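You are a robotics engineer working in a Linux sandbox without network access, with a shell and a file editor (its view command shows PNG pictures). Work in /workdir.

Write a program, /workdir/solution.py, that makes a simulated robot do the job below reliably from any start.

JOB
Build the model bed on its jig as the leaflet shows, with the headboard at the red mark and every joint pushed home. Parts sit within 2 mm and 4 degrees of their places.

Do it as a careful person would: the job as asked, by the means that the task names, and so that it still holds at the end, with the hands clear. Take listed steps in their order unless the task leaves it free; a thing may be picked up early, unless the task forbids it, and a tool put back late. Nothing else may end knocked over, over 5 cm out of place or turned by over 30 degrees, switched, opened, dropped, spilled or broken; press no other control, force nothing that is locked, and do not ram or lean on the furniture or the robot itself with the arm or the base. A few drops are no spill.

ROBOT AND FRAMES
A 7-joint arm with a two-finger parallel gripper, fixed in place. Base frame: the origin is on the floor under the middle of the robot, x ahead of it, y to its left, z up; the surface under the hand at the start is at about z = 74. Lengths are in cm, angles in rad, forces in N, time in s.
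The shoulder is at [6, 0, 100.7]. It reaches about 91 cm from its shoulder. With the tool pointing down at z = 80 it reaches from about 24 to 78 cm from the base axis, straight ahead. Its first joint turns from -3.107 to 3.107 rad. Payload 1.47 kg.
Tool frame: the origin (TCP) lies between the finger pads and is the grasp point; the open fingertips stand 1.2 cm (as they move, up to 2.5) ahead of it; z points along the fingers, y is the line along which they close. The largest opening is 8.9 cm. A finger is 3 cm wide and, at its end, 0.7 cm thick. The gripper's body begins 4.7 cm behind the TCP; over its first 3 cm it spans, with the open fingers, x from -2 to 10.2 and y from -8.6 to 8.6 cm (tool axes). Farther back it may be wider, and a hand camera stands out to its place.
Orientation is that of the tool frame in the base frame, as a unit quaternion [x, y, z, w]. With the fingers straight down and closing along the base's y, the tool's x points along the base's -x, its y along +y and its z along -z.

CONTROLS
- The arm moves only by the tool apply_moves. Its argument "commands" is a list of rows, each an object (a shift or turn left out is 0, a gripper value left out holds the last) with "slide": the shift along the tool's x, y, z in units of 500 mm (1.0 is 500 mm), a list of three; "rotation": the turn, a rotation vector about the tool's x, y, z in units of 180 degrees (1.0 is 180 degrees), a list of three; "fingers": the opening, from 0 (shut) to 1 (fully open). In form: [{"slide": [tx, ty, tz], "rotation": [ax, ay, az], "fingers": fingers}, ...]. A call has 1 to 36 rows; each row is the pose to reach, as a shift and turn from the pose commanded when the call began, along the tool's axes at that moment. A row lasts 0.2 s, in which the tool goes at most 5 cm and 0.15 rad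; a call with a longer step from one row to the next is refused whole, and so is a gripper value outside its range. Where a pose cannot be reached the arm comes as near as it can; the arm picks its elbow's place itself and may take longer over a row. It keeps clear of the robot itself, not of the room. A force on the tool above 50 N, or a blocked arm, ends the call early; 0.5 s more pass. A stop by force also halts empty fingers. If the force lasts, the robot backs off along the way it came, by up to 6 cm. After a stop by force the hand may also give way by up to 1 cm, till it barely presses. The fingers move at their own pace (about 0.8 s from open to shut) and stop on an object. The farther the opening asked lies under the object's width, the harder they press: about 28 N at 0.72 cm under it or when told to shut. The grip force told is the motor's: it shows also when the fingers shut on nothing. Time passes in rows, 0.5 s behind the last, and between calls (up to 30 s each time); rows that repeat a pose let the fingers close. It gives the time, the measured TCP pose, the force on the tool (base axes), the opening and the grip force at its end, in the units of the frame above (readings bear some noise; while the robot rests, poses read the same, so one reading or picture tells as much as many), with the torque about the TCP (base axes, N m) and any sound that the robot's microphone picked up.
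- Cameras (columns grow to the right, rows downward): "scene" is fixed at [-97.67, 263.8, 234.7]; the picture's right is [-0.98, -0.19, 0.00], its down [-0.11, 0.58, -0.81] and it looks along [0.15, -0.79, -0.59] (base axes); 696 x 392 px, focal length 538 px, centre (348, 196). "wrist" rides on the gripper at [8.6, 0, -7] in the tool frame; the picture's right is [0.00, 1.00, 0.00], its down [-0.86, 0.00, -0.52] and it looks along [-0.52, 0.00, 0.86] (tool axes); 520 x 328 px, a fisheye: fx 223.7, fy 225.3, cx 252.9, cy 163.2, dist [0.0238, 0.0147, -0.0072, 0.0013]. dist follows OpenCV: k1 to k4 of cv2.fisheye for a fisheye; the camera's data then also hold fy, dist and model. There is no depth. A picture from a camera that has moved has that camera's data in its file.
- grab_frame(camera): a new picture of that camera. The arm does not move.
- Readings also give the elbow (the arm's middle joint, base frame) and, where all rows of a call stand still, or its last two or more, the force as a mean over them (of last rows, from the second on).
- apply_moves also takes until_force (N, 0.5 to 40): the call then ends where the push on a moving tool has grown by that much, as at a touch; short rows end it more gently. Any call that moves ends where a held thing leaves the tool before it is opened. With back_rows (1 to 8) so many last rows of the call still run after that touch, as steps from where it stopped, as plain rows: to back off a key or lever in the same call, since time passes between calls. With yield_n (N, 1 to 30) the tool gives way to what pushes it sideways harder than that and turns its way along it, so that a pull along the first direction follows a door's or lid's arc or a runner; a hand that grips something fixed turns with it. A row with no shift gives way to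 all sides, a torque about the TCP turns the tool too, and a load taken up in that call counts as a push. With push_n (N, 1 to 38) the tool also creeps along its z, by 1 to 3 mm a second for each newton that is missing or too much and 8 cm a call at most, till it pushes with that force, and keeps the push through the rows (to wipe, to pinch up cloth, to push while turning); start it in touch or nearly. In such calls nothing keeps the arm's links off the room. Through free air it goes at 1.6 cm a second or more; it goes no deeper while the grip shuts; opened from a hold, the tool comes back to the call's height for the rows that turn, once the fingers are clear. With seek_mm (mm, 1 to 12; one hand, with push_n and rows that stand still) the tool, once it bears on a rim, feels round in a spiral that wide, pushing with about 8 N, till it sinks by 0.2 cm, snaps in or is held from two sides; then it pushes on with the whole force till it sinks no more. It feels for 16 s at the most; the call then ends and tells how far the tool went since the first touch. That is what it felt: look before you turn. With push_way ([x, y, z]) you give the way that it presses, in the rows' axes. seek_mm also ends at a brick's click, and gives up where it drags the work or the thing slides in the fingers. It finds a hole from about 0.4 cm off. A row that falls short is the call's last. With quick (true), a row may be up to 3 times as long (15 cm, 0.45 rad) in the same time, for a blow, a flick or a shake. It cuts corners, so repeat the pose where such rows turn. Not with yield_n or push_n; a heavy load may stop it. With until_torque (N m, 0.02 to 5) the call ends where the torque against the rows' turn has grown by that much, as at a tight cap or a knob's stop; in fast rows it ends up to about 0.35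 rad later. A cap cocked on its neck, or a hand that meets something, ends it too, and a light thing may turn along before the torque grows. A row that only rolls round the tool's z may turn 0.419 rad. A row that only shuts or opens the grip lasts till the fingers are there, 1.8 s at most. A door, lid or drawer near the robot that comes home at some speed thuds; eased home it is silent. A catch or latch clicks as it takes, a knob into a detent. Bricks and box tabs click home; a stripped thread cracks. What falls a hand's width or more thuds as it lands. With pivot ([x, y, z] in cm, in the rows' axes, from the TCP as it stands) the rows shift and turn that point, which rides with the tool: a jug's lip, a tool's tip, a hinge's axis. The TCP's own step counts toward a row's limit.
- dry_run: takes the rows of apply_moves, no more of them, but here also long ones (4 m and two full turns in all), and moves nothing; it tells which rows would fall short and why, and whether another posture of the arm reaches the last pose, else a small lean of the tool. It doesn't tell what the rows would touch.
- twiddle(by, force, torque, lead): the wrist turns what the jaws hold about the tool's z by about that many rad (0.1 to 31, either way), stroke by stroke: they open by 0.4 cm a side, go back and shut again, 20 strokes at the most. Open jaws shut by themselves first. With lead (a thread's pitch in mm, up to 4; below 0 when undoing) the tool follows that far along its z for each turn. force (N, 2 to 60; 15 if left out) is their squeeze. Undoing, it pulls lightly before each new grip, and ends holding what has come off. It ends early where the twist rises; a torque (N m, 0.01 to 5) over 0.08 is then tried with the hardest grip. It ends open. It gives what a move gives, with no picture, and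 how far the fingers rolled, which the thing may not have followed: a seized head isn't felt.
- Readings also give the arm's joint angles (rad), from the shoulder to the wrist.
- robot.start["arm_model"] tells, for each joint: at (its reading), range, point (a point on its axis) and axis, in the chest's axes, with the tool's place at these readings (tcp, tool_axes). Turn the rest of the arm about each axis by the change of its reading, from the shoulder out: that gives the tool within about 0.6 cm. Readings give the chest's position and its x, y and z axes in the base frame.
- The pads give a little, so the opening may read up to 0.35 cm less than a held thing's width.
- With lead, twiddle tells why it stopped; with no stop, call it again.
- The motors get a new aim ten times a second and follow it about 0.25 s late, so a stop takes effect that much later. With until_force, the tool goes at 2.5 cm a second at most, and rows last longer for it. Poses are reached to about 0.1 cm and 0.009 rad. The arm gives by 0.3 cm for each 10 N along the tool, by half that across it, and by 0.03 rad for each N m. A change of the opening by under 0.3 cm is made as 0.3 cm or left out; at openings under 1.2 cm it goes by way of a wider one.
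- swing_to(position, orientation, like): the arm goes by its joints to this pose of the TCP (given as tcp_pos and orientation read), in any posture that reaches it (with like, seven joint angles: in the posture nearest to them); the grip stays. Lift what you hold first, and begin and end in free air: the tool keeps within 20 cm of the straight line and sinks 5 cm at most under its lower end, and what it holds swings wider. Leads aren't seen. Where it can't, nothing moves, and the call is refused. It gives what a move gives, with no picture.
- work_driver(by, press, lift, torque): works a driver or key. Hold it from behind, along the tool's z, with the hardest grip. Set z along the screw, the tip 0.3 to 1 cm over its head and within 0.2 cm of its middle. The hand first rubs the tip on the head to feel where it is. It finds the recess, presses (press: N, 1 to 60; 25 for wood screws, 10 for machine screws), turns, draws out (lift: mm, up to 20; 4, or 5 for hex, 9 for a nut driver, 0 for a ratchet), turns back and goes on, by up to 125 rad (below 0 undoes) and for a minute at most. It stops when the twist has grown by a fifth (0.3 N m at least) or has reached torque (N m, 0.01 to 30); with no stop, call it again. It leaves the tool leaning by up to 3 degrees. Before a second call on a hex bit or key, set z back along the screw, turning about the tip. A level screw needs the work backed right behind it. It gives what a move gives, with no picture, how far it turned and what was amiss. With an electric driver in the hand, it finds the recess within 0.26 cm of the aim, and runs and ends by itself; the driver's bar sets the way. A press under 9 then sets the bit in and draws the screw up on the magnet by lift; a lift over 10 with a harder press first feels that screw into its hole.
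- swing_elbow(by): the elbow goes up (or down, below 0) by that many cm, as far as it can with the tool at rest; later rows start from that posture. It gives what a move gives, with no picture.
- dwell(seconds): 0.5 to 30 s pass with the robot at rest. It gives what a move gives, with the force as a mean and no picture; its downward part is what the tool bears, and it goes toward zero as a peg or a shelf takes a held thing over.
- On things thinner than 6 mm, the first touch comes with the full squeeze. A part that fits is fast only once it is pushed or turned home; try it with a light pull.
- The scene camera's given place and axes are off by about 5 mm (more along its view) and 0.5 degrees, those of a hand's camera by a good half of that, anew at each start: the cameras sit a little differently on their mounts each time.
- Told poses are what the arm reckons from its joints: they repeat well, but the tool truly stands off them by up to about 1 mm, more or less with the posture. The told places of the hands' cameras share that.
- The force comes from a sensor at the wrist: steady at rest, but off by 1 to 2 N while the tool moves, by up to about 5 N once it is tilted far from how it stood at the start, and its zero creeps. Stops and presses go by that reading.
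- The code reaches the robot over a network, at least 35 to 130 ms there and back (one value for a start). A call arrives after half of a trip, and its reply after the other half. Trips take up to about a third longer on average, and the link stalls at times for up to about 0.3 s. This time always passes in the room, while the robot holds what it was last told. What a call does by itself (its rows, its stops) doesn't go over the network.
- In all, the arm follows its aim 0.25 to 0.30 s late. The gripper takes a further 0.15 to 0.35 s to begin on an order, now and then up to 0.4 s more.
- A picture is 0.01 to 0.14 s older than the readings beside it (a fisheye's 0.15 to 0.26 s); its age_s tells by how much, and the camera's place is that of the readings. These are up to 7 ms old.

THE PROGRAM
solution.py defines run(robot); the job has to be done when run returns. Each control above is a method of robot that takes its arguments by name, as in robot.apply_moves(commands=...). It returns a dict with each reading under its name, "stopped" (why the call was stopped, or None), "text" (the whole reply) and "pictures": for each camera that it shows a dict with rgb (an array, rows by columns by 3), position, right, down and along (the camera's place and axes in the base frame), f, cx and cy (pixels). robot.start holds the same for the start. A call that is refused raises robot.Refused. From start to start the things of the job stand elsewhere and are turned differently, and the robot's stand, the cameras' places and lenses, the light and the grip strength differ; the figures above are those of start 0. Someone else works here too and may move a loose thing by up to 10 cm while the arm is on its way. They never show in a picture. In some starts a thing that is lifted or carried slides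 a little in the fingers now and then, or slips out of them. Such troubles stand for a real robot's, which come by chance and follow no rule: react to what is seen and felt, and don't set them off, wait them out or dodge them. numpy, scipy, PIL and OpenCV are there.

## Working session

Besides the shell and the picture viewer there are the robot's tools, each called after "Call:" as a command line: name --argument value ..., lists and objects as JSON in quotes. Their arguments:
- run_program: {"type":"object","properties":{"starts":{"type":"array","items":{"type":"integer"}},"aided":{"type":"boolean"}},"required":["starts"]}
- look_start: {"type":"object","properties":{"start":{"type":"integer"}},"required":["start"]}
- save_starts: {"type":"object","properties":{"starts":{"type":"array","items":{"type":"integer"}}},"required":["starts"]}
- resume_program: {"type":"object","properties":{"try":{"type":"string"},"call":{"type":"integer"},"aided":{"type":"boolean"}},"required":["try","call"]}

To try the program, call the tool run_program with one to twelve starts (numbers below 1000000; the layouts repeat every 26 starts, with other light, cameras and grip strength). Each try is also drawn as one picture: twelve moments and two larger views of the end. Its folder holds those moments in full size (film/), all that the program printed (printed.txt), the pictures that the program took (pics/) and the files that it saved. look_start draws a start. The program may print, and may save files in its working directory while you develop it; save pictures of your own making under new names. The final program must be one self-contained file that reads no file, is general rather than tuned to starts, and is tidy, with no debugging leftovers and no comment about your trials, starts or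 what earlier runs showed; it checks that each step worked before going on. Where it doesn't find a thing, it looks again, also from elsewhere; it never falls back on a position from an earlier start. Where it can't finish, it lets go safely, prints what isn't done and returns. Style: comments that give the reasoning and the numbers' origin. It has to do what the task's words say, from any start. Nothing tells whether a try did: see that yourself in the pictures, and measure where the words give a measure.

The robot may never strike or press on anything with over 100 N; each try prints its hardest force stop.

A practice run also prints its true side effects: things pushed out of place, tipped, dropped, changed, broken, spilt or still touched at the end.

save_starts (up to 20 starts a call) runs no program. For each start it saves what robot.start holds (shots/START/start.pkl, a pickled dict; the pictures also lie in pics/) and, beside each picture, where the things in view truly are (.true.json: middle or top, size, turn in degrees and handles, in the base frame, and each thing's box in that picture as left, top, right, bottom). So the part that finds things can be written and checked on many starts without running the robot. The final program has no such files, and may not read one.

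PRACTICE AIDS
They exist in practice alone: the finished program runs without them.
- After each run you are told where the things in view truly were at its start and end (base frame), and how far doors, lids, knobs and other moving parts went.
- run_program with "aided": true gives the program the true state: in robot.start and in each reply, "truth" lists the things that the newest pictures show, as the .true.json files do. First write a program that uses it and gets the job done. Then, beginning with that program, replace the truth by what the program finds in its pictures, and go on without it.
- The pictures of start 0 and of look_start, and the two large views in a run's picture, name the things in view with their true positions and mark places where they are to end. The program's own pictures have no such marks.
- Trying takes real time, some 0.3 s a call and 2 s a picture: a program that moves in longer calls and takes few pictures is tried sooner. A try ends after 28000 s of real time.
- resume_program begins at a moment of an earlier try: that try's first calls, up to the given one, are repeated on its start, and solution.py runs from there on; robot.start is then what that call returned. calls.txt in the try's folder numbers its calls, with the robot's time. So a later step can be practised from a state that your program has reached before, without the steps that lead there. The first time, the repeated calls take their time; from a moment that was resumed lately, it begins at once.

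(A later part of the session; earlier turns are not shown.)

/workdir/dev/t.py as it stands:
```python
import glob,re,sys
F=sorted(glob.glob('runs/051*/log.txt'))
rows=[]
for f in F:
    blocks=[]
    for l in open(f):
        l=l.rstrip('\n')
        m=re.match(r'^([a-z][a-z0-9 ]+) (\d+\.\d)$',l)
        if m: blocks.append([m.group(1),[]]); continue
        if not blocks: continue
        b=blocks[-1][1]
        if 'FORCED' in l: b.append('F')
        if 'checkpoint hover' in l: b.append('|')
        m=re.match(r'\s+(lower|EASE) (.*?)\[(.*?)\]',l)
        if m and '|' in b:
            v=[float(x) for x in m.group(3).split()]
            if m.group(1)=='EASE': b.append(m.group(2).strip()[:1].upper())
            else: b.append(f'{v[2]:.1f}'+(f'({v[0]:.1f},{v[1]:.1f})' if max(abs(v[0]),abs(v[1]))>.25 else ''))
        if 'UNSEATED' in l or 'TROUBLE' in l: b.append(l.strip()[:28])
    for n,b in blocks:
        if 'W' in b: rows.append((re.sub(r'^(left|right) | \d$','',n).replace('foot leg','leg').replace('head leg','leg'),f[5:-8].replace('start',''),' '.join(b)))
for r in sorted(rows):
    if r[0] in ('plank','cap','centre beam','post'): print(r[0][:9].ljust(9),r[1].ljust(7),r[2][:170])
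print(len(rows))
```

Call:
run_program --starts '[2,9,18,0,5,11,19,24]' --aided true

```text
start 2: the program ran to its end; ended at 743 s after 437 calls; force stops 0; side effects: none; picture: runs/051_start2/film.png
truly, at the start (base frame, cm): model leg middle [44.2, 35.5, 76.8], turned -72.0 degrees; model leg middle [40.6, 42.5, 76.8], turned -61.0 degrees; model leg middle [42.6, -19.9, 76.8], turned -158.0 degrees; model leg middle [47.2, -8.7, 76.8], turned 154.0 degrees; long side rail middle [41.2, 9.7, 75.3], turned -97.0 degrees; long side rail middle [48.8, 21.8, 75.3], turned 91.0 degrees; foot rail middle [62.8, -6.6, 75.3], turned -3.0 degrees; notched head rail middle [65.3, 31.4, 75.3], turned -179.0 degrees; centre beam middle [65.3, -10.6, 74.7], turned 3.0 degrees; model slat middle [67.0, -14.5, 74.5], turned -1.0 degrees; model slat middle [73.4, -20.2, 74.5], turned -5.0 degrees; model slat middle [66.3, -25.3, 74.5], turned -1.0 degrees; model slat middle [67.5, -29.9, 74.5], turned 6.0 degrees; model slat middle [70.1, 55.9, 74.5], turned 2.0 degrees; forked post middle [48.6, 46.6, 75.0], turned 14.0 degrees; forked post middle [50.3, -20.0, 75.0], turned -18.0 degrees
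truly, at the end (base frame, cm): model leg middle [55.3, 1.0, 77.8], turned -90.0 degrees; model leg middle [72.3, 24.1, 77.8], turned -90.0 degrees; model leg middle [55.3, 24.0, 77.8], turned -90.0 degrees; model leg middle [72.3, 1.0, 77.8], turned -180.0 degrees; long side rail middle [55.3, 12.5, 79.3], turned -90.0 degrees; long side rail middle [72.3, 12.6, 79.3], turned 90.0 degrees; foot rail middle [63.8, 1.0, 79.3], turned 0.0 degrees; notched head rail middle [63.8, 24.0, 79.3], turned -180.0 degrees; centre beam middle [63.8, 12.5, 79.3], turned 90.0 degrees; model slat middle [63.8, 4.9, 80.5], turned 0.0 degrees; model slat middle [63.8, 16.3, 80.5], turned 0.0 degrees; model slat middle [63.8, 8.7, 80.5], turned 0.0 degrees; model slat middle [63.8, 12.5, 80.5], turned 0.0 degrees; model slat middle [63.8, 20.1, 80.5], turned 0.0 degrees; forked post middle [69.3, 24.1, 83.8], turned -90.0 degrees; forked post middle [58.3, 24.1, 83.8], turned -90.0 degrees
The bed is built.

start 9: the program ran to its end; ended at 909 s after 498 calls; force stops 0; side effects: none; picture: runs/051_start9/film.png
truly, at the start (base frame, cm): model leg middle [42.5, 23.0, 76.8], turned 180.0 degrees; model leg middle [41.1, 29.7, 76.8], turned -100.0 degrees; model leg middle [38.1, -25.0, 76.8], turned 153.0 degrees; model leg middle [37.3, -37.4, 76.8], turned 174.0 degrees; long side rail middle [36.7, 8.8, 75.3], turned 95.0 degrees; long side rail middle [42.6, -3.0, 75.3], turned -88.0 degrees; foot rail middle [56.8, -16.3, 75.3], turned -3.0 degrees; notched head rail middle [58.0, 21.0, 75.3], turned 178.0 degrees; centre beam middle [59.2, -20.4, 74.7], turned 0.0 degrees; model slat middle [72.7, -25.5, 74.5], turned 6.0 degrees; model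 slat middle [69.1, -33.2, 74.5], turned 7.0 degrees; model slat middle [53.0, -42.8, 74.5], turned -2.0 degrees; model slat middle [58.9, -38.3, 74.5], turned 178.0 degrees; model slat middle [52.3, 44.5, 74.5], turned 4.0 degrees; forked post middle [36.1, 38.9, 75.0], turned -2.0 degrees; forked post middle [44.7, -30.9, 75.0], turned 6.0 degrees
truly, at the end (base frame, cm): model leg middle [67.3, 14.0, 77.8], turned -180.0 degrees; model leg middle [50.3, -9.0, 77.8], turned 180.0 degrees; model leg middle [67.3, -9.0, 77.8], turned 180.0 degrees; model leg middle [50.3, 14.0, 77.8], turned 180.0 degrees; long side rail middle [67.3, 2.5, 79.3], turned 90.0 degrees; long side rail middle [50.3, 2.5, 79.3], turned -90.0 degrees; foot rail middle [58.8, -9.0, 79.3], turned 0.0 degrees; notched head rail middle [58.8, 14.1, 79.3], turned 180.0 degrees; centre beam middle [58.8, 2.6, 79.3], turned 90.0 degrees; model slat middle [58.8, 6.3, 80.5], turned 0.0 degrees; model slat middle [58.8, 10.1, 80.5], turned 0.0 degrees; model slat middle [58.8, 2.6, 80.5], turned 0.0 degrees; model slat middle [58.8, -5.1, 80.5], turned 180.0 degrees; model slat middle [58.8, -1.3, 80.5], turned 0.0 degrees; forked post middle [64.4, 14.1, 83.8], turned -90.0 degrees; forked post middle [53.4, 14.1, 83.8], turned 90.0 degrees
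slat 2: it does not sit right
slat 2: the part has to be put in again
The bed is built.

start 18: the program ran to its end; ended at 933 s after 506 calls; force stops 0; side effects: none; picture: runs/051_start18/film.png
truly, at the start (base frame, cm): model leg middle [42.4, 32.7, 76.8], turned -178.0 degrees; model leg middle [35.8, 46.7, 76.8], turned -27.0 degrees; model leg middle [35.7, -8.5, 76.8], turned 100.0 degrees; model leg middle [37.6, -18.3, 76.8], turned -175.0 degrees; long side rail middle [36.0, 17.0, 75.3], turned 90.0 degrees; long side rail middle [42.8, 10.2, 75.3], turned -96.0 degrees; foot rail middle [60.6, -1.2, 75.3], turned 4.0 degrees; notched head rail middle [60.9, 35.2, 75.3], turned 180.0 degrees; centre beam middle [59.8, -5.7, 74.7], turned 4.0 degrees; model slat middle [62.6, -11.2, 74.5], turned 2.0 degrees; model slat middle [59.2, -15.8, 74.5], turned -3.0 degrees; model slat middle [60.4, -19.4, 74.5], turned 0.0 degrees; model slat middle [59.5, -23.2, 74.5], turned -179.0 degrees; model slat middle [61.0, 60.0, 74.5], turned -174.0 degrees; forked post middle [43.5, 49.7, 75.0], turned 7.0 degrees; forked post middle [45.1, -14.9, 75.0], turned 30.0 degrees
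truly, at the end (base frame, cm): model leg middle [50.3, 29.0, 77.8], turned -180.0 degrees; model leg middle [67.3, 6.0, 77.8], turned -90.0 degrees; model leg middle [67.3, 29.0, 77.8], turned 90.0 degrees; model leg middle [50.3, 6.0, 77.8], turned 180.0 degrees; long side rail middle [67.3, 17.5, 79.3], turned 90.0 degrees; long side rail middle [50.3, 17.5, 79.3], turned -90.0 degrees; foot rail middle [58.8, 6.0, 79.3], turned 0.0 degrees; notched head rail middle [58.8, 29.0, 79.3], turned -180.0 degrees; centre beam middle [58.8, 17.5, 79.3], turned 90.0 degrees; model slat middle [58.8, 9.9, 80.5], turned 0.0 degrees; model slat middle [58.8, 17.5, 80.5], turned 0.0 degrees; model slat middle [58.8, 21.3, 80.5], turned 0.0 degrees; model slat middle [58.8, 13.7, 80.5], turned -180.0 degrees; model slat middle [58.9, 25.1, 80.5], turned -180.0 degrees; forked post middle [53.3, 29.0, 83.8], turned -90.0 degrees; forked post middle [64.3, 29.0, 83.8], turned 90.0 degrees
left foot leg: a part is not where it was
slat 3: it does not sit right
slat 3: the part has to be put in again
left post: a part slipped out of the fingers
The bed is built.

start 0: the program ran to its end; ended at 997 s after 574 calls; force stops 0; side effects: none; picture: runs/051_start0/film.png
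truly, at the start (base frame, cm): model leg middle [47.2, 35.2, 76.8], turned -20.0 degrees; model leg middle [47.3, 44.5, 76.8], turned -52.0 degrees; model leg middle [41.8, -12.8, 76.8], turned 90.0 degrees; model leg middle [47.2, -8.5, 76.8], turned 21.0 degrees; long side rail middle [42.2, 16.6, 75.3], turned 86.0 degrees; long side rail middle [47.2, 17.1, 75.3], turned -91.0 degrees; foot rail middle [67.6, 0.5, 75.3], turned -174.0 degrees; notched head rail middle [63.5, 36.5, 75.3], turned 177.0 degrees; centre beam middle [57.3, -3.9, 74.7], turned -1.0 degrees; model slat middle [69.8, -7.7, 74.5], turned 4.0 degrees; model slat middle [65.6, -13.5, 74.5], turned -9.0 degrees; model slat middle [66.0, -18.5, 74.5], turned 1.0 degrees; model slat middle [68.6, -22.7, 74.5], turned -6.0 degrees; model slat middle [64.3, 59.9, 74.5], turned 1.0 degrees; forked post middle [41.8, 55.9, 75.0], turned -7.0 degrees; forked post middle [52.8, -19.9, 75.0], turned -1.0 degrees
truly, at the end (base frame, cm): model leg middle [55.3, 6.0, 77.8], turned -90.0 degrees; model leg middle [72.3, 6.0, 77.8], turned -90.0 degrees; model leg middle [72.3, 29.1, 77.8], turned 90.0 degrees; model leg middle [55.3, 29.1, 77.8], turned 0.0 degrees; long side rail middle [72.3, 17.6, 79.3], turned 90.0 degrees; long side rail middle [55.3, 17.6, 79.3], turned -90.0 degrees; foot rail middle [63.8, 6.1, 79.3], turned 0.0 degrees; notched head rail middle [63.9, 29.1, 79.3], turned -180.0 degrees; centre beam middle [63.8, 17.6, 79.3], turned 90.0 degrees; model slat middle [63.8, 13.8, 80.5], turned 0.0 degrees; model slat middle [63.8, 10.0, 80.5], turned 0.0 degrees; model slat middle [63.8, 21.4, 80.5], turned 0.0 degrees; model slat middle [63.8, 17.6, 80.5], turned 0.0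 degrees; model slat middle [63.9, 25.2, 80.5], turned 0.0 degrees; forked post middle [58.4, 29.1, 83.8], turned -90.0 degrees; forked post middle [69.4, 29.1, 83.8], turned 90.0 degrees
right head leg: the grip missed
slat 1: it does not sit right
slat 1: the part has to be put in again
The bed is built.

start 5: the program ran to its end; ended at 1433 s after 709 calls; force stops 0; side effects: none; picture: runs/051_start5/film.png
truly, at the start (base frame, cm): model leg middle [52.3, 29.1, 76.8], turned -99.0 degrees; model leg middle [46.3, 36.9, 76.8], turned 98.0 degrees; model leg middle [52.6, -16.1, 76.8], turned -115.0 degrees; model leg middle [46.1, -10.0, 76.8], turned 45.0 degrees; long side rail middle [46.5, 10.2, 75.3], turned -90.0 degrees; long side rail middle [53.6, 5.8, 75.3], turned -92.0 degrees; foot rail middle [70.1, -9.9, 75.3], turned 2.0 degrees; notched head rail middle [68.0, 26.2, 75.3], turned -179.0 degrees; centre beam middle [68.6, -14.7, 74.7], turned 4.0 degrees; model slat middle [75.9, -20.0, 74.5], turned 5.0 degrees; model slat middle [67.9, -24.2, 74.5], turned 2.0 degrees; model slat middle [79.3, -32.6, 74.5], turned -90.0 degrees; model slat middle [64.1, -35.0, 74.5], turned 2.0 degrees; model slat middle [71.8, 51.1, 74.5], turned 9.0 degrees; forked post middle [50.0, 47.0, 75.0], turned -3.0 degrees; forked post middle [52.3, -25.3, 75.0], turned 34.0 degrees
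truly, at the end (base frame, cm): model leg middle [60.3, 19.1, 77.8], turned -90.0 degrees; model leg middle [60.3, -3.9, 77.8], turned 90.0 degrees; model leg middle [77.3, -4.0, 77.8], turned -90.0 degrees; model leg middle [77.3, 19.1, 77.8], turned 90.0 degrees; long side rail middle [77.3, 7.6, 79.3], turned 90.0 degrees; long side rail middle [60.3, 7.6, 79.3], turned -90.0 degrees; foot rail middle [68.8, -3.9, 79.3], turned 0.0 degrees; notched head rail middle [68.9, 19.1, 79.3], turned 180.0 degrees; centre beam middle [68.8, 7.6, 79.3], turned 90.0 degrees; model slat middle [68.8, 7.6, 80.5], turned 0.0 degrees; model slat middle [68.8, 0.0, 80.5], turned 0.0 degrees; model slat middle [68.9, 15.2, 80.5], turned 0.0 degrees; model slat middle [68.8, 3.8, 80.5], turned 0.0 degrees; model slat middle [68.8, 11.4, 80.5], turned 0.0 degrees; forked post middle [74.4, 19.1, 83.8], turned -90.0 degrees; forked post middle [63.4, 19.1, 83.8], turned 90.0 degrees
centre beam: it does not sit right
centre beam: the part has to be put in again
slat 3: it does not sit right
slat 3: the part has to be put in again
right post: it does not sit right
right post: the part has to be put in again
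left post: the grip missed
The bed is built.

start 11: the program ran to its end; ended at 886 s after 486 calls; force stops 0; side effects: none; picture: runs/051_start11/film.png
truly, at the start (base frame, cm): model leg middle [38.8, 30.8, 76.8], turned -164.0 degrees; model leg middle [35.6, 37.0, 76.8], turned 64.0 degrees; model leg middle [36.9, -11.3, 76.8], turned 27.0 degrees; model leg middle [44.5, -14.8, 76.8], turned 11.0 degrees; long side rail middle [32.3, 13.1, 75.3], turned 96.0 degrees; long side rail middle [36.7, 12.3, 75.3], turned -90.0 degrees; foot rail middle [56.5, -7.1, 75.3], turned 1.0 degrees; notched head rail middle [55.4, 32.3, 75.3], turned 178.0 degrees; centre beam middle [54.2, -10.4, 74.7], turned 0.0 degrees; model slat middle [30.6, -13.8, 74.5], turned -89.0 degrees; model slat middle [58.6, -16.3, 74.5], turned 9.0 degrees; model slat middle [52.2, -23.6, 74.5], turned 8.0 degrees; model slat middle [57.8, -36.9, 74.5], turned 21.0 degrees; model slat middle [52.9, 56.5, 74.5], turned 2.0 degrees; forked post middle [34.5, 47.1, 75.0], turned 6.0 degrees; forked post middle [38.3, -24.6, 75.0], turned 10.0 degrees
truly, at the end (base frame, cm): model leg middle [62.3, 24.1, 77.8], turned -180.0 degrees; model leg middle [62.3, 1.1, 77.8], turned 0.0 degrees; model leg middle [45.3, 24.1, 77.8], turned 90.0 degrees; model leg middle [45.3, 1.1, 77.8], turned 0.0 degrees; long side rail middle [62.3, 12.6, 79.3], turned 90.0 degrees; long side rail middle [45.3, 12.6, 79.3], turned -90.0 degrees; foot rail middle [53.8, 1.0, 79.3], turned 0.0 degrees; notched head rail middle [53.9, 24.1, 79.3], turned -180.0 degrees; centre beam middle [53.8, 12.5, 79.3], turned 90.0 degrees; model slat middle [53.9, 16.4, 80.5],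 turned 0.0 degrees; model slat middle [53.8, 4.9, 80.5], turned 0.0 degrees; model slat middle [53.8, 8.8, 80.5], turned 0.0 degrees; model slat middle [53.8, 12.6, 80.5], turned 0.0 degrees; model slat middle [53.8, 20.2, 80.5], turned -180.0 degrees; forked post middle [48.4, 24.1, 83.8], turned -90.0 degrees; forked post middle [59.4, 24.1, 83.8], turned 90.0 degrees
centre beam: it does not sit right
centre beam: the part has to be put in again
The bed is built.

start 19: the program ran to its end; ended at 842 s after 430 calls; force stops 0; side effects: none; picture: runs/051_start19/film.png
truly, at the start (base frame, cm): model leg middle [34.8, 38.0, 76.8], turned 141.0 degrees; model leg middle [59.4, 29.5, 76.8], turned 8.0 degrees; model leg middle [32.6, -26.8, 76.8], turned -127.0 degrees; model leg middle [32.9, -16.5, 76.8], turned -127.0 degrees; long side rail middle [32.2, 13.5, 75.3], turned 89.0 degrees; long side rail middle [36.9, 3.6, 75.3], turned -85.0 degrees; foot rail middle [57.3, -5.8, 75.3], turned 2.0 degrees; notched head rail middle [51.5, 33.7, 75.3], turned 0.0 degrees; centre beam middle [53.7, -10.6, 74.7], turned 1.0 degrees; model slat middle [55.9, -15.5, 74.5], turned 6.0 degrees; model slat middle [56.2, -21.0, 74.5], turned -1.0 degrees; model slat middle [54.3, -24.4, 74.5], turned 1.0 degrees; model slat middle [68.7, -28.9, 74.5], turned 180.0 degrees; model slat middle [53.4, 55.8, 74.5], turned -170.0 degrees; forked post middle [34.9, 49.0, 75.0], turned 8.0 degrees; forked post middle [39.8, -24.4, 75.0], turned -14.0 degrees
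truly, at the end (base frame, cm): model leg middle [62.3, 24.0, 77.8], turned 90.0 degrees; model leg middle [45.3, 24.0, 77.8], turned -90.0 degrees; model leg middle [45.3, 1.0, 77.8], turned -90.0 degrees; model leg middle [62.3, 1.0, 77.8], turned -90.0 degrees; long side rail middle [62.3, 12.5, 79.3], turned 90.0 degrees; long side rail middle [45.3, 12.5, 79.3], turned -90.0 degrees; foot rail middle [53.9, 1.0, 79.3], turned 0.0 degrees; notched head rail middle [53.9, 24.0, 79.3], turned -180.0 degrees; centre beam middle [53.9, 12.5, 79.3], turned 90.0 degrees; model slat middle [53.9, 4.9, 80.5], turned 0.0 degrees; model slat middle [53.9, 12.5, 80.5], turned 0.0 degrees; model slat middle [53.9, 16.3, 80.5], turned 0.0 degrees; model slat middle [53.9, 8.7, 80.5], turned -180.0 degrees; model slat middle [53.8, 20.1, 80.5], turned -180.0 degrees; forked post middle [48.4, 24.0, 83.8], turned -90.0 degrees; forked post middle [59.4, 24.1, 83.8], turned 90.0 degrees
The bed is built.

start 24: the program ran to its end; ended at 929 s after 541 calls; force stops 0; side effects: none; picture: runs/051_start24/film.png
truly, at the start (base frame, cm): model leg middle [53.0, 50.7, 76.8], turned 171.0 degrees; model leg middle [41.6, 47.1, 76.8], turned -174.0 degrees; model leg middle [58.6, -24.3, 76.8], turned 7.0 degrees; model leg middle [40.4, -17.4, 76.8], turned -103.0 degrees; long side rail middle [40.9, 18.5, 75.3], turned 90.0 degrees; long side rail middle [47.0, 18.4, 75.3], turned -88.0 degrees; foot rail middle [59.7, -0.7, 75.3], turned -2.0 degrees; notched head rail middle [60.4, 36.3, 75.3], turned 180.0 degrees; centre beam middle [55.4, -4.9, 74.7], turned -1.0 degrees; model slat middle [66.8, -9.5, 74.5], turned 5.0 degrees; model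 slat middle [61.7, -14.6, 74.5], turned -5.0 degrees; model slat middle [65.4, -19.4, 74.5], turned 0.0 degrees; model slat middle [70.9, -26.1, 74.5], turned -24.0 degrees; model slat middle [61.5, 61.4, 74.5], turned 0.0 degrees; forked post middle [46.4, 57.2, 75.0], turned -8.0 degrees; forked post middle [47.4, -13.3, 75.0], turned -3.0 degrees
truly, at the end (base frame, cm): model leg middle [55.3, 6.0, 77.8], turned 90.0 degrees; model leg middle [55.3, 29.1, 77.8], turned 90.0 degrees; model leg middle [72.3, 29.0, 77.8], turned 0.0 degrees; model leg middle [72.3, 6.0, 77.8], turned -90.0 degrees; long side rail middle [72.3, 17.5, 79.3], turned 90.0 degrees; long side rail middle [55.3, 17.6, 79.3], turned -90.0 degrees; foot rail middle [63.8, 6.0, 79.3], turned 0.0 degrees; notched head rail middle [63.9, 29.1, 79.3], turned 180.0 degrees; centre beam middle [63.9, 17.5, 79.3], turned 90.0 degrees; model slat middle [63.8, 13.8, 80.5], turned 0.0 degrees; model slat middle [63.8, 9.9, 80.5], turned 0.0 degrees; model slat middle [63.8, 21.3, 80.5], turned 0.0 degrees; model slat middle [63.9, 17.6, 80.5], turned 0.0 degrees; model slat middle [63.8, 25.2, 80.5], turned 0.0 degrees; forked post middle [58.4, 29.1, 83.8], turned -90.0 degrees; forked post middle [69.4, 29.1, 83.8], turned -90.0 degrees
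right head leg: the grip missed
The bed is built.
```

```bash
cd /workdir && ls runs | tail -9 && diff -r dev/src dev/src_051 && echo same; sync; for d in runs/051_*; do echo "== $d forced $(grep -c FORCED $d/log.txt) slides $(grep -c 'SLIDE BACK' $d/log.txt)"; grep -E "TROUBLE|UNSEATED|DROP|OVER THE" $d/log.txt | cut -c1-70 | uniq -c | head -12; done; sed -i "s/^F=sorted.*/F=sorted(glob.glob('runs\/051*\/log.txt'))/; s/    if 'F' in r\[2\].*: print/    if r[0] in ('plank','cap','centre beam','post'): print/" dev/t.py; python3 dev/t.py
```

```text
050_start9
051_start0
051_start11
051_start18
051_start19
051_start2
051_start24
051_start5
051_start9
same
== runs/051_start0 forced 9 slides 2
      1  TROUBLE the grip missed
      1   UNSEATED slat 1
      1  TROUBLE the part has to be put in again
== runs/051_start11 forced 7 slides 2
      1   UNSEATED centre beam
      1  TROUBLE the part has to be put in again
== runs/051_start18 forced 5 slides 2
      1  TROUBLE a part is not where it was
      1   UNSEATED slat 3
      1  TROUBLE the part has to be put in again
      1   DROP post stopped in row 6: the held thing left the tool; the comman
      1  TROUBLE a part slipped out of the fingers
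== runs/051_start19 forced 8 slides 2
== runs/051_start2 forced 6 slides 2
== runs/051_start24 forced 8 slides 2
      1  TROUBLE the grip missed
== runs/051_start5 forced 10 slides 1
      1   UNSEATED centre beam
      1  TROUBLE the part has to be put in again
      1   UNSEATED slat 3
      1  TROUBLE the part has to be put in again
      1   UNSEATED right post
      1  TROUBLE the part has to be put in again
      1  TROUBLE the grip missed
== runs/051_start9 forced 6 slides 2
      1   UNSEATED slat 2
      1  TROUBLE the part has to be put in again
cap       051_0   F | 0.6(-0.3,0.1) W 0.6(-0.4,0.1) | -0.0
cap       051_11  F | 0.5(-0.3,0.0) W 0.5(-0.3,0.0) | -0.2
cap       051_2   F | 0.5(0.4,0.0) W 0.4(0.3,-0.0) | -0.3
cap       051_24  F | 0.6(0.4,-0.1) W 0.6(0.4,-0.1) | -0.0
centre be 051_5   F | 2.0(-0.3,-0.1) W 2.0(-0.3,-0.2) F -0.6(-1.1,0.1) UNSEATED centre beam TROUBLE the part has to be p
plank     051_18  F | 2.9(-0.5,-0.0) W 2.9(-0.5,-0.0) | -0.1
plank     051_18  F | 5.4(-0.6,-0.2) W 5.4(-0.6,-0.2) | 0.0
plank     051_19  F | 5.4(-0.5,0.0) W 5.4(-0.7,-0.2) | -0.0
plank     051_2   F | 7.8(0.3,-0.1) W 0.2(0.3,0.0) W -0.2
plank     051_24  F | 3.0(-0.3,0.0) W 3.0(-0.5,-0.2) | -0.1
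plank     051_24  F | 5.4(-0.5,-0.1) W 5.4(-0.6,-0.2) | 5.3 W 5.3 | -0.0
plank     051_24  F | 7.7(-0.4,0.2) W 7.8(-0.6,0.1) | -0.1
plank     051_5   F | 3.0(-0.5,-0.1) W 3.0(-0.6,-0.3) | -0.0
plank     051_5   F | 5.4(-0.4,-0.1) W 5.5(-0.5,-0.1) | 0.1
plank     051_9   F | 7.7(-0.6,0.2) W 7.7(-0.6,0.1) | -0.1
post      051_0   F | 2.3(-0.5,0.1) W 0.6(-0.6,0.1) W 0.6(-0.5,0.1) F -0.2(-0.4,0.1)
post      051_0   | 0.4 W -0.0
post      051_18  | 0.3 W -0.0
post      051_19  | 0.4 W -0.0
post      051_24  F | 0.5(0.4,-0.1) W 0.4 F 0.0
post      051_5   F | 0.5(0.6,-0.0) W 0.4(0.5,-0.0) F 0.2(0.7,-0.0) W 0.2(0.8,-0.1) F 0.0(0.6,-0.1) UNSEATED right post TROUBLE the part has to be p
post      051_5   F | 0.6(-0.3,-0.0) W 0.6(-0.6,-0.1) F 0.4(-0.5,-0.0) W 0.4(-0.5,-0.0) F 0.2(-0.6,-0.1) | 0.1
post      051_5   | 0.2 W 0.2 F -0.0
post      051_9   | 0.3 W -0.1
70
```

```bash
cd /workdir && dev/final.sh && python3 dev/lint.py; wc -l solution.py; awk 'length>120' solution.py | wc -l; grep -n -E "#D|\blog\(|snap\(|checkpoint|dump\(|open\(|pickle|truth" solution.py; grep -n -i -E "#.*(trial|\bstart [0-9]|\brun [0-9]|earlier run|debug|todo|practice)" solution.py; cp solution.py dev/solution_052.py; sync; grep -v '#D$' dev/src/30_vision.py
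```

```text
unused top {'run'}
unused def run
unused attrs set()
2068 solution.py
0
495:    red, green, blue = np.moveaxis(np.log(rgb + 8), -1, 0)
738:        image = np.uint8(70 * np.log(view.colours(pixels) / 8 + 1))
# ----------------------------------------------------------------------------------------------
# Seeing: the wrist camera, and fitting the parts' edges to its pictures
# ----------------------------------------------------------------------------------------------

FULL_OPENING = 8.88


def tip_reach(opening):
    """How far the fingertips stand ahead of the TCP: they swing on 5.5 cm links, from the given
    1.2 cm when open to the given 2.5 cm when nearly shut."""
    return np.sqrt(5.5 ** 2 - (3.55 - (FULL_OPENING - opening) / 2) ** 2) - 3.0


def finger_boxes(opening):
    """Pad, rib, knuckle and links of both fingers, as (low, high) in the tool frame."""
    tip, inner = tip_reach(opening), opening / 2
    boxes = []
    for half_width, thick, first, last in ((1.5, 0.7, 0, 4), (0.7, 1.2, 1.8, 4), (1.9, 2.2, 4, 7)):
        for side in (-1, 1):
            near, far = sorted((side * inner, side * (inner + thick)))
            boxes.append(((-half_width, near, tip - last), (half_width, far, tip - first)))
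    return boxes


class Camera:
    """The fisheye and its place on the tool."""

    def __init__(self, picture, tool):
        self.focal = np.array([picture["f"], picture["fy"]])
        self.middle = np.array([picture["cx"], picture["cy"]])
        self.bend = np.r_[np.array(picture["dist"])[::-1], 1]
        axes = np.array([picture["right"], picture["down"], picture["along"]]).T
        self.told = inverse(tool) @ frame(Rotation.from_matrix(axes).as_matrix(), picture["position"])
        self.mount = self.told.copy()

    def project(self, local):
        radius = np.hypot(local[..., 0], local[..., 1]) + 1e-9
        angle = np.minimum(np.arctan2(radius, local[..., 2]), 1.6)
        scale = angle * np.polyval(self.bend, angle ** 2) / radius
        return local[..., :2] * scale[..., None] * self.focal + self.middle

    def rays(self, pixels):
        flat = (pixels - self.middle) / self.focal
        angle = radius = np.linalg.norm(flat, axis=-1, keepdims=True) + 1e-9
        for _ in range(8):
            angle = radius / np.polyval(self.bend, angle ** 2)
        return np.concatenate([flat / radius * np.sin(angle), np.cos(angle)], -1)


class View:
    """A picture, the tool's pose when it was taken, and which pixels show the room."""

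    def __init__(self, camera, rgb, tool, opening):
        self.camera, self.tool, self.opening = camera, tool.copy(), opening
        self.image = rgb.astype(np.float32)
        self.slack = np.zeros(6)    # fitted error of the tool's reading, in the camera's axes
        self.free = self.unblocked()

    def unblocked(self):
        """The pixels that do not show the hand, going by the camera's mount as it is known now."""
        camera, opening = self.camera, self.opening
        blocked = np.zeros(self.image.shape[:2], np.uint8)
        for low, high in finger_boxes(opening):
            outline = camera.project(carry(inverse(camera.mount), corners(low, high)))
            cv2.fillConvexPoly(blocked, cv2.convexHull(np.round(outline).astype(np.int32)), 1)
        rows, columns = np.indices(blocked.shape)
        # The image circle ends 1.13 focal lengths out; links and housing fill the lowest rows.
        across, down = (columns - camera.middle[0]) / camera.focal[0], (rows - camera.middle[1]) / camera.focal[1]
        blocked[(np.hypot(across, down) > 1.12) | (down > 0.58)] = 1
        blocked[(down > 0.4) & (np.abs(across) > opening / 22) & (np.abs(across) < 0.8)] = 1
        blocked[[0, -1]] = blocked[:, [0, -1]] = 1
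        return cv2.dilate(blocked, np.ones((7, 7), np.uint8)) == 0

    @property
    def pose(self):
        return self.tool @ self.camera.mount @ untwist(self.slack)

    def pixels(self, points):
        return self.camera.project(carry(inverse(self.pose), points))

    def shows(self, pixels, besides=()):
        """Whether the pixels show the room, and something else in it than those things."""
        free = self.free.astype(np.uint8)
        for thing in besides:
            # The fisheye bends long edges, so the outline is drawn piece by piece.
            for outline in self.pixels(carry(thing.pose, thing.shape.pieces)):
                cv2.fillConvexPoly(free, cv2.convexHull(np.round(outline).astype(np.int32)), 0)
        index = np.clip(np.round(pixels).astype(int), 0, np.array(free.shape[::-1]) - 1)
        return free[index[..., 1], index[..., 0]] > 0

    def colours(self, pixels, how=cv2.INTER_LINEAR):
        """The picture at a two-dimensional array of pixels."""
        return cv2.remap(self.image, pixels.astype(np.float32), None, how, borderMode=cv2.BORDER_REPLICATE)

    def visible(self, points, scene):
        seen = self.shows(self.pixels(points))
        eye = self.pose[:3, 3]
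        for thing in scene:
            if seen.any():
                seen[seen] = ~thing.hides(points[seen], eye)
        return seen

    def edges(self, points, tangents, reach):
        """Look across each edge point, up to reach pixels to both sides, for the colour step that
        is most likely it. Gives the pixels found, their distances and how clear the steps are."""
        pixels = self.pixels(points)
        along = self.pixels(points + 0.01 * tangents) - pixels
        end_on = np.linalg.norm(along, axis=1) < 0.025
        along = unit(along)
        across = along[:, ::-1] * (-1, 1)
        offsets = np.arange(-reach - 1, reach + 1.01, 0.5)
        line = pixels[:, None] + offsets[:, None] * across[:, None]
        profile = sum(self.colours(line + k * along[:, None], cv2.INTER_CUBIC) for k in (-1.2, 0, 1.2)) / 3
        # Steps count against the local brightness, so that shadow and exposure do not matter.
        steps = np.linalg.norm(profile[:, 2:] - profile[:, :-2], axis=2)
        steps /= np.linalg.norm(profile.mean(1), axis=1, keepdims=True) + 20
        peak, offsets = steps[:, 1:-1], offsets[2:-2]
        score = ((peak >= steps[:, :-2]) & (peak > steps[:, 2:])) * peak * np.exp(-0.5 * (offsets / reach) ** 2)
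        best = np.arange(len(points)), score.argmax(1)
        # The lens blurs light, not pixel values, which draws a step 0.2 pixels to its dark side.
        light = np.abs(profile) ** 1.7
        light = np.linalg.norm(light[:, 2:] - light[:, :-2], axis=2)
        before, middle, after = (light[best[0], best[1] + k] for k in range(3))
        curvature = np.minimum(before - 2 * middle + after, -1e-9)
        offset = offsets[best[1]] + np.clip(0.25 * (before - after) / curvature, -0.5, 0.5)
        # Wood grain makes steps of about 0.02 per pixel, a good edge 0.1 or more.
        clarity = np.where((score[best] > 0.02) & ~end_on, np.minimum(peak[best] / 0.1, 1), 0)
        return pixels + offset[:, None] * across, offset, clarity


class Body:
    """Things that a fit moves as one. The give is how far they may be off (one standard deviation
    for each of three shifts and three turns) about the anchor, along the anchor's axes."""

    def __init__(self, things, give, anchor=None):
        self.things, self.give = things, np.array(give, float)
        self.anchor = shift(*things[0].centre) if anchor is None else anchor
        self.moved = np.zeros(6)
        self.origins = [thing.pose for thing in things]

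    def nudge(self, step):
        self.moved += step
        motion = self.anchor @ untwist(self.moved) @ inverse(self.anchor)
        for thing, origin in zip(self.things, self.origins):
            thing.pose = motion @ origin


def sightings(view, thing, scene):
    """The thing's edge points that the view should show, and their directions."""
    points = carry(thing.pose, thing.shape.points)
    seen = view.visible(points, scene)
    return points[seen], thing.shape.tangents[seen] @ thing.pose[:3, :3].T


def fit(views, bodies, scene, reaches, calibrate=False):
    """Move the bodies till their edges lie on those in the views: one robust Gauss-Newton step
    for each search reach (pixels). With calibrate, the camera's mount and the errors of the
    tool's readings are fitted too. Returns each body's remaining standard deviations."""
    camera = views[0].camera
    give = [body.give for body in bodies]
    if calibrate:
        # The mount is told to about 3 mm and 0.3 degrees; readings differ by some 0.3 mm.
        give += [(0.4,) * 3 + (0.006,) * 3] + [(0.03,) * 3 + (0.001,) * 3] * len(views)
    stiffness = 1 / np.concatenate(give) ** 2
    mount_index = 6 * len(bodies)
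    sighted = {}
    for round_, reach in enumerate(reaches):
        normal, slope = np.diag(stiffness), np.zeros(len(stiffness))
        for v, view in enumerate(views):
            eye = view.pose
            for b, body in enumerate(bodies):
                for thing in body.things:
                    if round_ % 3 == 0:
                        sighted[v, thing] = view.visible(carry(thing.pose, thing.shape.points), scene)
                    seen = sighted[v, thing]
                    if not seen.any():
                        continue
                    points = carry(thing.pose, thing.shape.points[seen])
                    tangents = thing.shape.tangents[seen] @ thing.pose[:3, :3].T
                    found, _, clarity = view.edges(points, tangents, reach)
                    # The miss, in pixels, of each point from the plane through the found edge.
                    sight = points - eye[:3, 3]
                    plane = unit(np.cross(camera.rays(found) @ eye[:3, :3].T, tangents))
                    plane *= camera.focal[0] / np.linalg.norm(sight, axis=1, keepdims=True)
                    miss = (plane * sight).sum(1)
                    weight = clarity / (1 + (miss / (reach / 4)) ** 2) ** 2
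                    axes = body.anchor[:3, :3]
                    rates = [plane @ axes, np.cross(points - body.anchor[:3, 3], plane) @ axes]
                    index = list(range(6 * b, 6 * b + 6))
                    if calibrate:
                        rates += [-plane @ eye[:3, :3], np.cross(plane, sight) @ eye[:3, :3]] * 2
                        index += [*range(mount_index, mount_index + 6),
                                  *range(mount_index + 6 * v + 6, mount_index + 6 * v + 12)]
                    rates = np.hstack(rates)
                    normal[np.ix_(index, index)] += rates.T @ (rates * weight[:, None])
                    slope[index] += rates.T @ (weight * miss)
        state = [body.moved for body in bodies]
        if calibrate:
            state += [twist(inverse(camera.told) @ camera.mount)] + [view.slack for view in views]
        step = -np.linalg.solve(normal, slope + stiffness * np.concatenate(state)).reshape(-1, 6)
        for body, part in zip(bodies, step):
            body.nudge(part)
        if calibrate:
            camera.mount = camera.mount @ untwist(step[len(bodies)])
            for view, part in zip(views, step[len(bodies) + 1:]):
                view.slack = view.slack + part
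    return np.sqrt(np.diag(np.linalg.inv(normal)))[:mount_index].reshape(-1, 6)
```

```bash
cd /workdir && grep -v '#D$' dev/src/35_find.py
```

```text
# ----------------------------------------------------------------------------------------------
# Finding things: a plan of the bench suggests places, and the edges in the pictures decide
# ----------------------------------------------------------------------------------------------

BENCH_AREA = (20, -60), (96, 80)    # all of the bench that the arm can reach


def tints(rgb):
    """Redness, yellowness and lightness as logarithms: light and colour cast only add to them."""
    red, green, blue = np.moveaxis(np.log(rgb + 8), -1, 0)
    return np.stack([red - green, green - blue, green], -1)


class Plan:
    """The views redrawn as one picture from straight above, on a level plane. What the known
    things hide is left out."""

    CELL = 0.2

    def __init__(self, views, low, high, height, known=()):
        self.low, self.height = np.array(low, float), height
        x, y = np.meshgrid(*(np.arange(a, b, self.CELL) for a, b in zip(low, high)))
        grid = np.stack([x, y, np.full_like(x, height)], -1)
        total, weights, least_red = 0, 1e-12, np.full(x.shape, 9.0)
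        for view in views:
            sight = view.pose[:3, 3] - grid
            steep = unit(sight)[..., 2]
            pixels = view.pixels(grid)
            usable = view.shows(pixels, known) & (steep > 0.55)
            tint = tints(view.colours(pixels))
            weight = usable * steep ** 8
            total, weights = total + tint * weight[..., None], weights + weight
            least_red = np.where(usable, np.minimum(least_red, tint[..., 0]), least_red)
        self.seen = least_red < 9
        mean = total / weights[..., None]
        self.bare = np.median(mean[self.seen], axis=0)
        self.tint = np.where(self.seen[..., None], mean - self.bare, 0).astype(np.float32)
        self.unexplained = self.seen.astype(np.uint8)
        # A cell that looks red from every side lies in a part, not behind one.
        self.red = np.where(self.seen, least_red - self.bare[0], 0).astype(np.float32)

    def wood(self, wood):
        """About 1 on that wood and 0 on the bench. The limits lie half way between the woods'
        tints: redness 0.3 and more for cherry, 0.15 for the dark plank and 1 for the mark."""
        redness, yellowness, lightness = np.moveaxis(self.tint, -1, 0)
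        if wood == "mark":
            return np.clip((redness - 0.55) / 0.3, 0, 1)
        if wood == "cherry":
            return np.clip((self.red - 0.05) / 0.2, 0, 1)
        if wood == "dark":
            return np.clip(self.red / 0.1, 0, 1) * np.clip(-lightness / 0.4 - 1, 0, 1)
        # Pale wood is only a little lighter than the bench, so it is told from what lies round it.
        ridge = cv2.morphologyEx(cv2.blur(lightness + 1.5 * yellowness, (3, 3)), cv2.MORPH_TOPHAT, np.ones((13, 13)))
        return np.clip((ridge - 0.04) / 0.2, 0, 1) * (self.red < 0.1)

    def erase(self, thing):
        outline = np.round((thing.corners()[:, :2] - self.low) / self.CELL).astype(np.int32)
        cv2.fillConvexPoly(self.unexplained, cv2.convexHull(outline), 0)

    def bars(self, wood, length, width):
        """The places for a bar of that wood and size, as (score, x, y, yaw), the best first."""
        image = (self.wood(wood) * cv2.erode(self.unexplained, np.ones((3, 3)))).astype(np.float32)
        image = cv2.morphologyEx(image, cv2.MORPH_TOPHAT, np.ones((35, 35)))    # no part is 7 cm wide
        side = int(np.hypot(*image.shape))
        half_length, half_width = length / 2 / self.CELL, width / 2 / self.CELL

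        def mean(picture, along, across, at=(0, 0)):
            box = cv2.blur(picture, (int(along) | 1, int(across) | 1))
            return [np.roll(box, (round(k * at[1]), round(k * at[0])), (0, 1)) for k in (-1, 1)]

        best, yaws = np.zeros(image.shape, np.float32), np.zeros(image.shape)
        # From one yaw to the next, the bar's ends move by half a centimetre.
        for yaw in np.arange(0, np.pi, min(1 / length, 0.15)):
            warp = cv2.getRotationMatrix2D(np.array(image.shape[::-1]) / 2, np.degrees(yaw), 1)
            warp[:, 2] += (side - np.array(image.shape[::-1])) / 2
            level = cv2.warpAffine(image, warp, (side, side))
            inner = mean(level, 2 * half_length - 2, 2 * half_width - 2)[0]
            flanks = mean(level, 2 * half_length, 3, (0, half_width + 3))
            tips = mean(level, 7, 2 * half_width - 2, (half_length - 5, 0))
            beyond = mean(level, 3, 2 * half_width - 2, (half_length + 3, 0))
            score = (inner - np.maximum(*flanks) / 2 - np.minimum(*flanks) / 2) / 2 + (sum(tips) - sum(beyond)) / 4
            score = np.minimum(score, 1.5 * (inner - np.minimum(*flanks)))
            score = cv2.warpAffine(score, warp, image.shape[::-1], flags=cv2.WARP_INVERSE_MAP | cv2.INTER_LINEAR)
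            yaws[score > best] = yaw
            best = np.maximum(best, score)
        peaks = np.argwhere((best > 0.2) & (best == cv2.dilate(best, np.ones((9, 9)))))
        found = [(best[r, c], *(self.low + self.CELL * np.array([c, r])), yaws[r, c]) for r, c in peaks]
        return sorted(found, reverse=True)


def rests(kind, any_way=False):
    """The ways a part can lie with its longer side along x: as the kit is laid out, or on any face."""
    shape = SHAPES[kind]
    return [attitude for attitude in shape.attitudes if shape.extent(attitude)[0] >= shape.extent(attitude)[1]
            and (any_way or (abs(attitude[2, 0]) if kind == "post" else attitude[2, 2]) == 1)]


def nearest_views(views, thing, count):
    """The views that show most of the thing, largest."""
    points = carry(thing.pose, thing.shape.points[::7])

    def worth(view):
        return (view.shows(view.pixels(points)) / ((points - view.pose[:3, 3]) ** 2).sum(1)).sum()
    return sorted(views, key=worth, reverse=True)[:count]


def evidence(views, thing, scene):
    """How many of the thing's edge points lie on an edge in the views, and how many should:
    each for the edges that run along the part in the picture and for those that run across it,
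    which alone show a lengthwise shift. Points that crowd closer than 2 pixels count for less."""
    found, expected = np.zeros(2), np.zeros(2)
    for view in views:
        points, tangents = sightings(view, thing, scene)
        if len(points):
            _, offset, clarity = view.edges(points, tangents, 2)
            edge, axis = (view.pixels(points + Shape.SPACING * way) - view.pixels(points)
                          for way in (tangents, thing.lengthwise))
            across = (np.abs((unit(edge) * unit(axis)).sum(1)) < 0.87).astype(int)
            weight = np.minimum(np.linalg.norm(edge, axis=1) / 2, 1)
            found += np.bincount(across, weight * np.sqrt(clarity) * np.exp(-0.5 * (offset / 0.7) ** 2), 2)
            expected += np.bincount(across, weight, 2)
    return found, expected


def merit(views, thing, scene):
    """The evidence beyond chance: a wrong guess meets some edge about three times in ten."""
    found, expected = evidence(views, thing, scene)
    return (found - 0.3 * expected).sum()


def borne_out(views, thing, scene, share=0.5):
    """A right pose meets 70 to 95 in a hundred of its edges, fewer of the short ones across."""
    found, expected = evidence(views, thing, scene)
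    return found.sum() > share * expected.sum() + 5 and found[1] >= 0.35 * expected[1] - 1


def plain_to_see(views, thing, scene):
    """A fallen part may lie in so many ways that some wrong guess meets six in ten of its edges,
    most easily from afar. The right one meets two thirds or more."""
    found, expected = (count.sum() for count in evidence(views, thing, scene))
    return found > 0.62 * expected > 120 and borne_out(views, thing, scene)


def gone(views, thing, scene):
    """Whether the views show the thing's place well, and no more of its edges than chance would."""
    found, expected = evidence(views, thing, scene)
    return expected.sum() > 100 and found.sum() < 0.38 * expected.sum()


def right_wood(views, thing, scene, bare):
    """Whether the thing's own wood shows at its place; the planks differ in nothing else. Against
    the bare bench, redness and yellowness add up to about 0.27 for the dark one, 0.5 for cherry
    and -0.12 for paper."""
    shape, others = thing.shape, [other for other in scene if other is not thing]
    core = carry(thing.pose, shape.core[::5])
    seen = [tints(view.colours(view.pixels(core[None])))[0, view.visible(core, others)] for view in views]
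    redness, yellowness, _ = np.median(np.vstack(seen + [bare]), axis=0) - bare
    if "plank" in thing.kind and (redness + yellowness < 0.39) != (shape.wood == "dark"):
        return False
    return (redness < 0.1) == (shape.wood == "pale") and redness + yellowness > -0.06


def refine(views, thing, scene, give, anchor=None):
    """Fit one thing, also trying shifts along its length that are too long for a fit to catch."""
    fit(views, [Body([thing], give, anchor)], scene, (8, 6, 4, 3, 2))
    start, scores = thing.pose, {}
    way = thing.lengthwise * (1, 1, give[2] > 0.05)     # never into the bench that it stands on
    # A side rail also fits fairly well with its pockets one place on.
    for slide in [*np.arange(-12, 13) * 0.125] + [-SLAT_PITCH, SLAT_PITCH] * (thing.kind == "side rail"):
        thing.pose = shift(*(slide * way)) @ start
        found, expected = evidence(views, thing, scene)
        # Long edges fit wherever the part is put, so for them it is the misses that tell.
        scores[slide] = (found - (0.8, 0.3) * expected).sum() - max(abs(slide), slide ** 2 / 2)
    thing.pose = shift(*(max(scores, key=scores.get) * way)) @ start
    fit(views, [Body([thing], give, anchor)], scene, (3, 2, 2))


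LYING = (1, 1, 0.01, 0.001, 0.001, 0.1)     # the give of a part that lies on something level


def overlap(part, other):
    """Whether a part would run into another thing by more than a fit can be off."""
    return other.shape.solid(carry(inverse(other.pose) @ part.pose, part.shape.core)).any()


def search(views, plan, floor, wanted, scene, any_way=False):
    """Find the wanted kinds of part (a list, with repeats) lying at the height of floor, among
    the known things of the scene. The best borne out are taken first; their marks are then wiped
    off the plan, so that fainter ones come up in the next pass."""
    wanted, found, tried, bars = list(wanted), [], {}, functools.lru_cache(None)(plan.bars)
    for thing in scene:
        if thing.corners()[:, 2].max() > floor + 0.3:
            plan.erase(thing)
    for extra in (2, 4, 8, 12):
        for kind in sorted(set(wanted)):
            shape = SHAPES[kind]
            for number, attitude in enumerate(rests(kind, any_way)):
                length, width, height = shape.extent(attitude)
                for _, x, y, yaw in bars(shape.wood, length, width)[:wanted.count(kind) + extra]:
                    key = kind, number, round(x, 1), round(y, 1)
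                    if key not in tried:
                        thing = Thing(kind, shift(x, y, floor + height / 2) @ turn(z=yaw) @ attitude)
                        near = nearest_views(views, thing, 6)
                        around = [thing] + [t for t in scene + found if t.distance(thing.centre) < 20]
                        fit(near, [Body([thing], LYING)], around, (6, 5, 4, 3, 2, 2))
                        # With one end hidden in the plan, the guess is off along its length. Its long
                        # edges then still fit: 150 points are 8 cm of them in each of the six views.
                        if not borne_out(near, thing, around) and merit(near, thing, around) > 150:
                            refine(near, thing, around, LYING)
                        good = borne_out(near, thing, around) and right_wood(near, thing, around, plan.bare)
                        tried[key] = thing, merit(near, thing, around), good
        for thing, _, good in sorted(tried.values(), key=lambda guess: -guess[1]):
            if good and thing.kind in wanted and not any(overlap(thing, other) for other in scene + found):
                wanted.remove(thing.kind)
                found.append(thing)
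                plan.erase(thing)
                bars.cache_clear()
    return found


def find_jig(views, bench):
    """The jig, by its red mark; fitting it also tells the camera's true place on the tool."""
    best, best_merit = None, 0
    for _, x, y, yaw in Plan(views, *BENCH_AREA, bench + SHAPES["jig"].size[2]).bars("mark", 10, 1.6)[:3]:
        for side in (-1, 1):
            jig = Thing("jig", shift(x, y, bench) @ turn(z=yaw + side * np.pi / 2) @ shift(x=-MARK_X))
            near = nearest_views(views, jig, 8)
            fit(near, [Body([jig], (1, 1, 0.5, 0.001, 0.001, 0.1))], [jig], (12, 10, 8, 6, 5, 4, 3))
            # Till the camera's place is known, the views disagree and the edges fit only loosely.
            found, expected = evidence(near, jig, [jig])
            if (found - 0.15 * expected).sum() > best_merit:
                best, best_merit = jig, (found - 0.15 * expected).sum()
    return best
```

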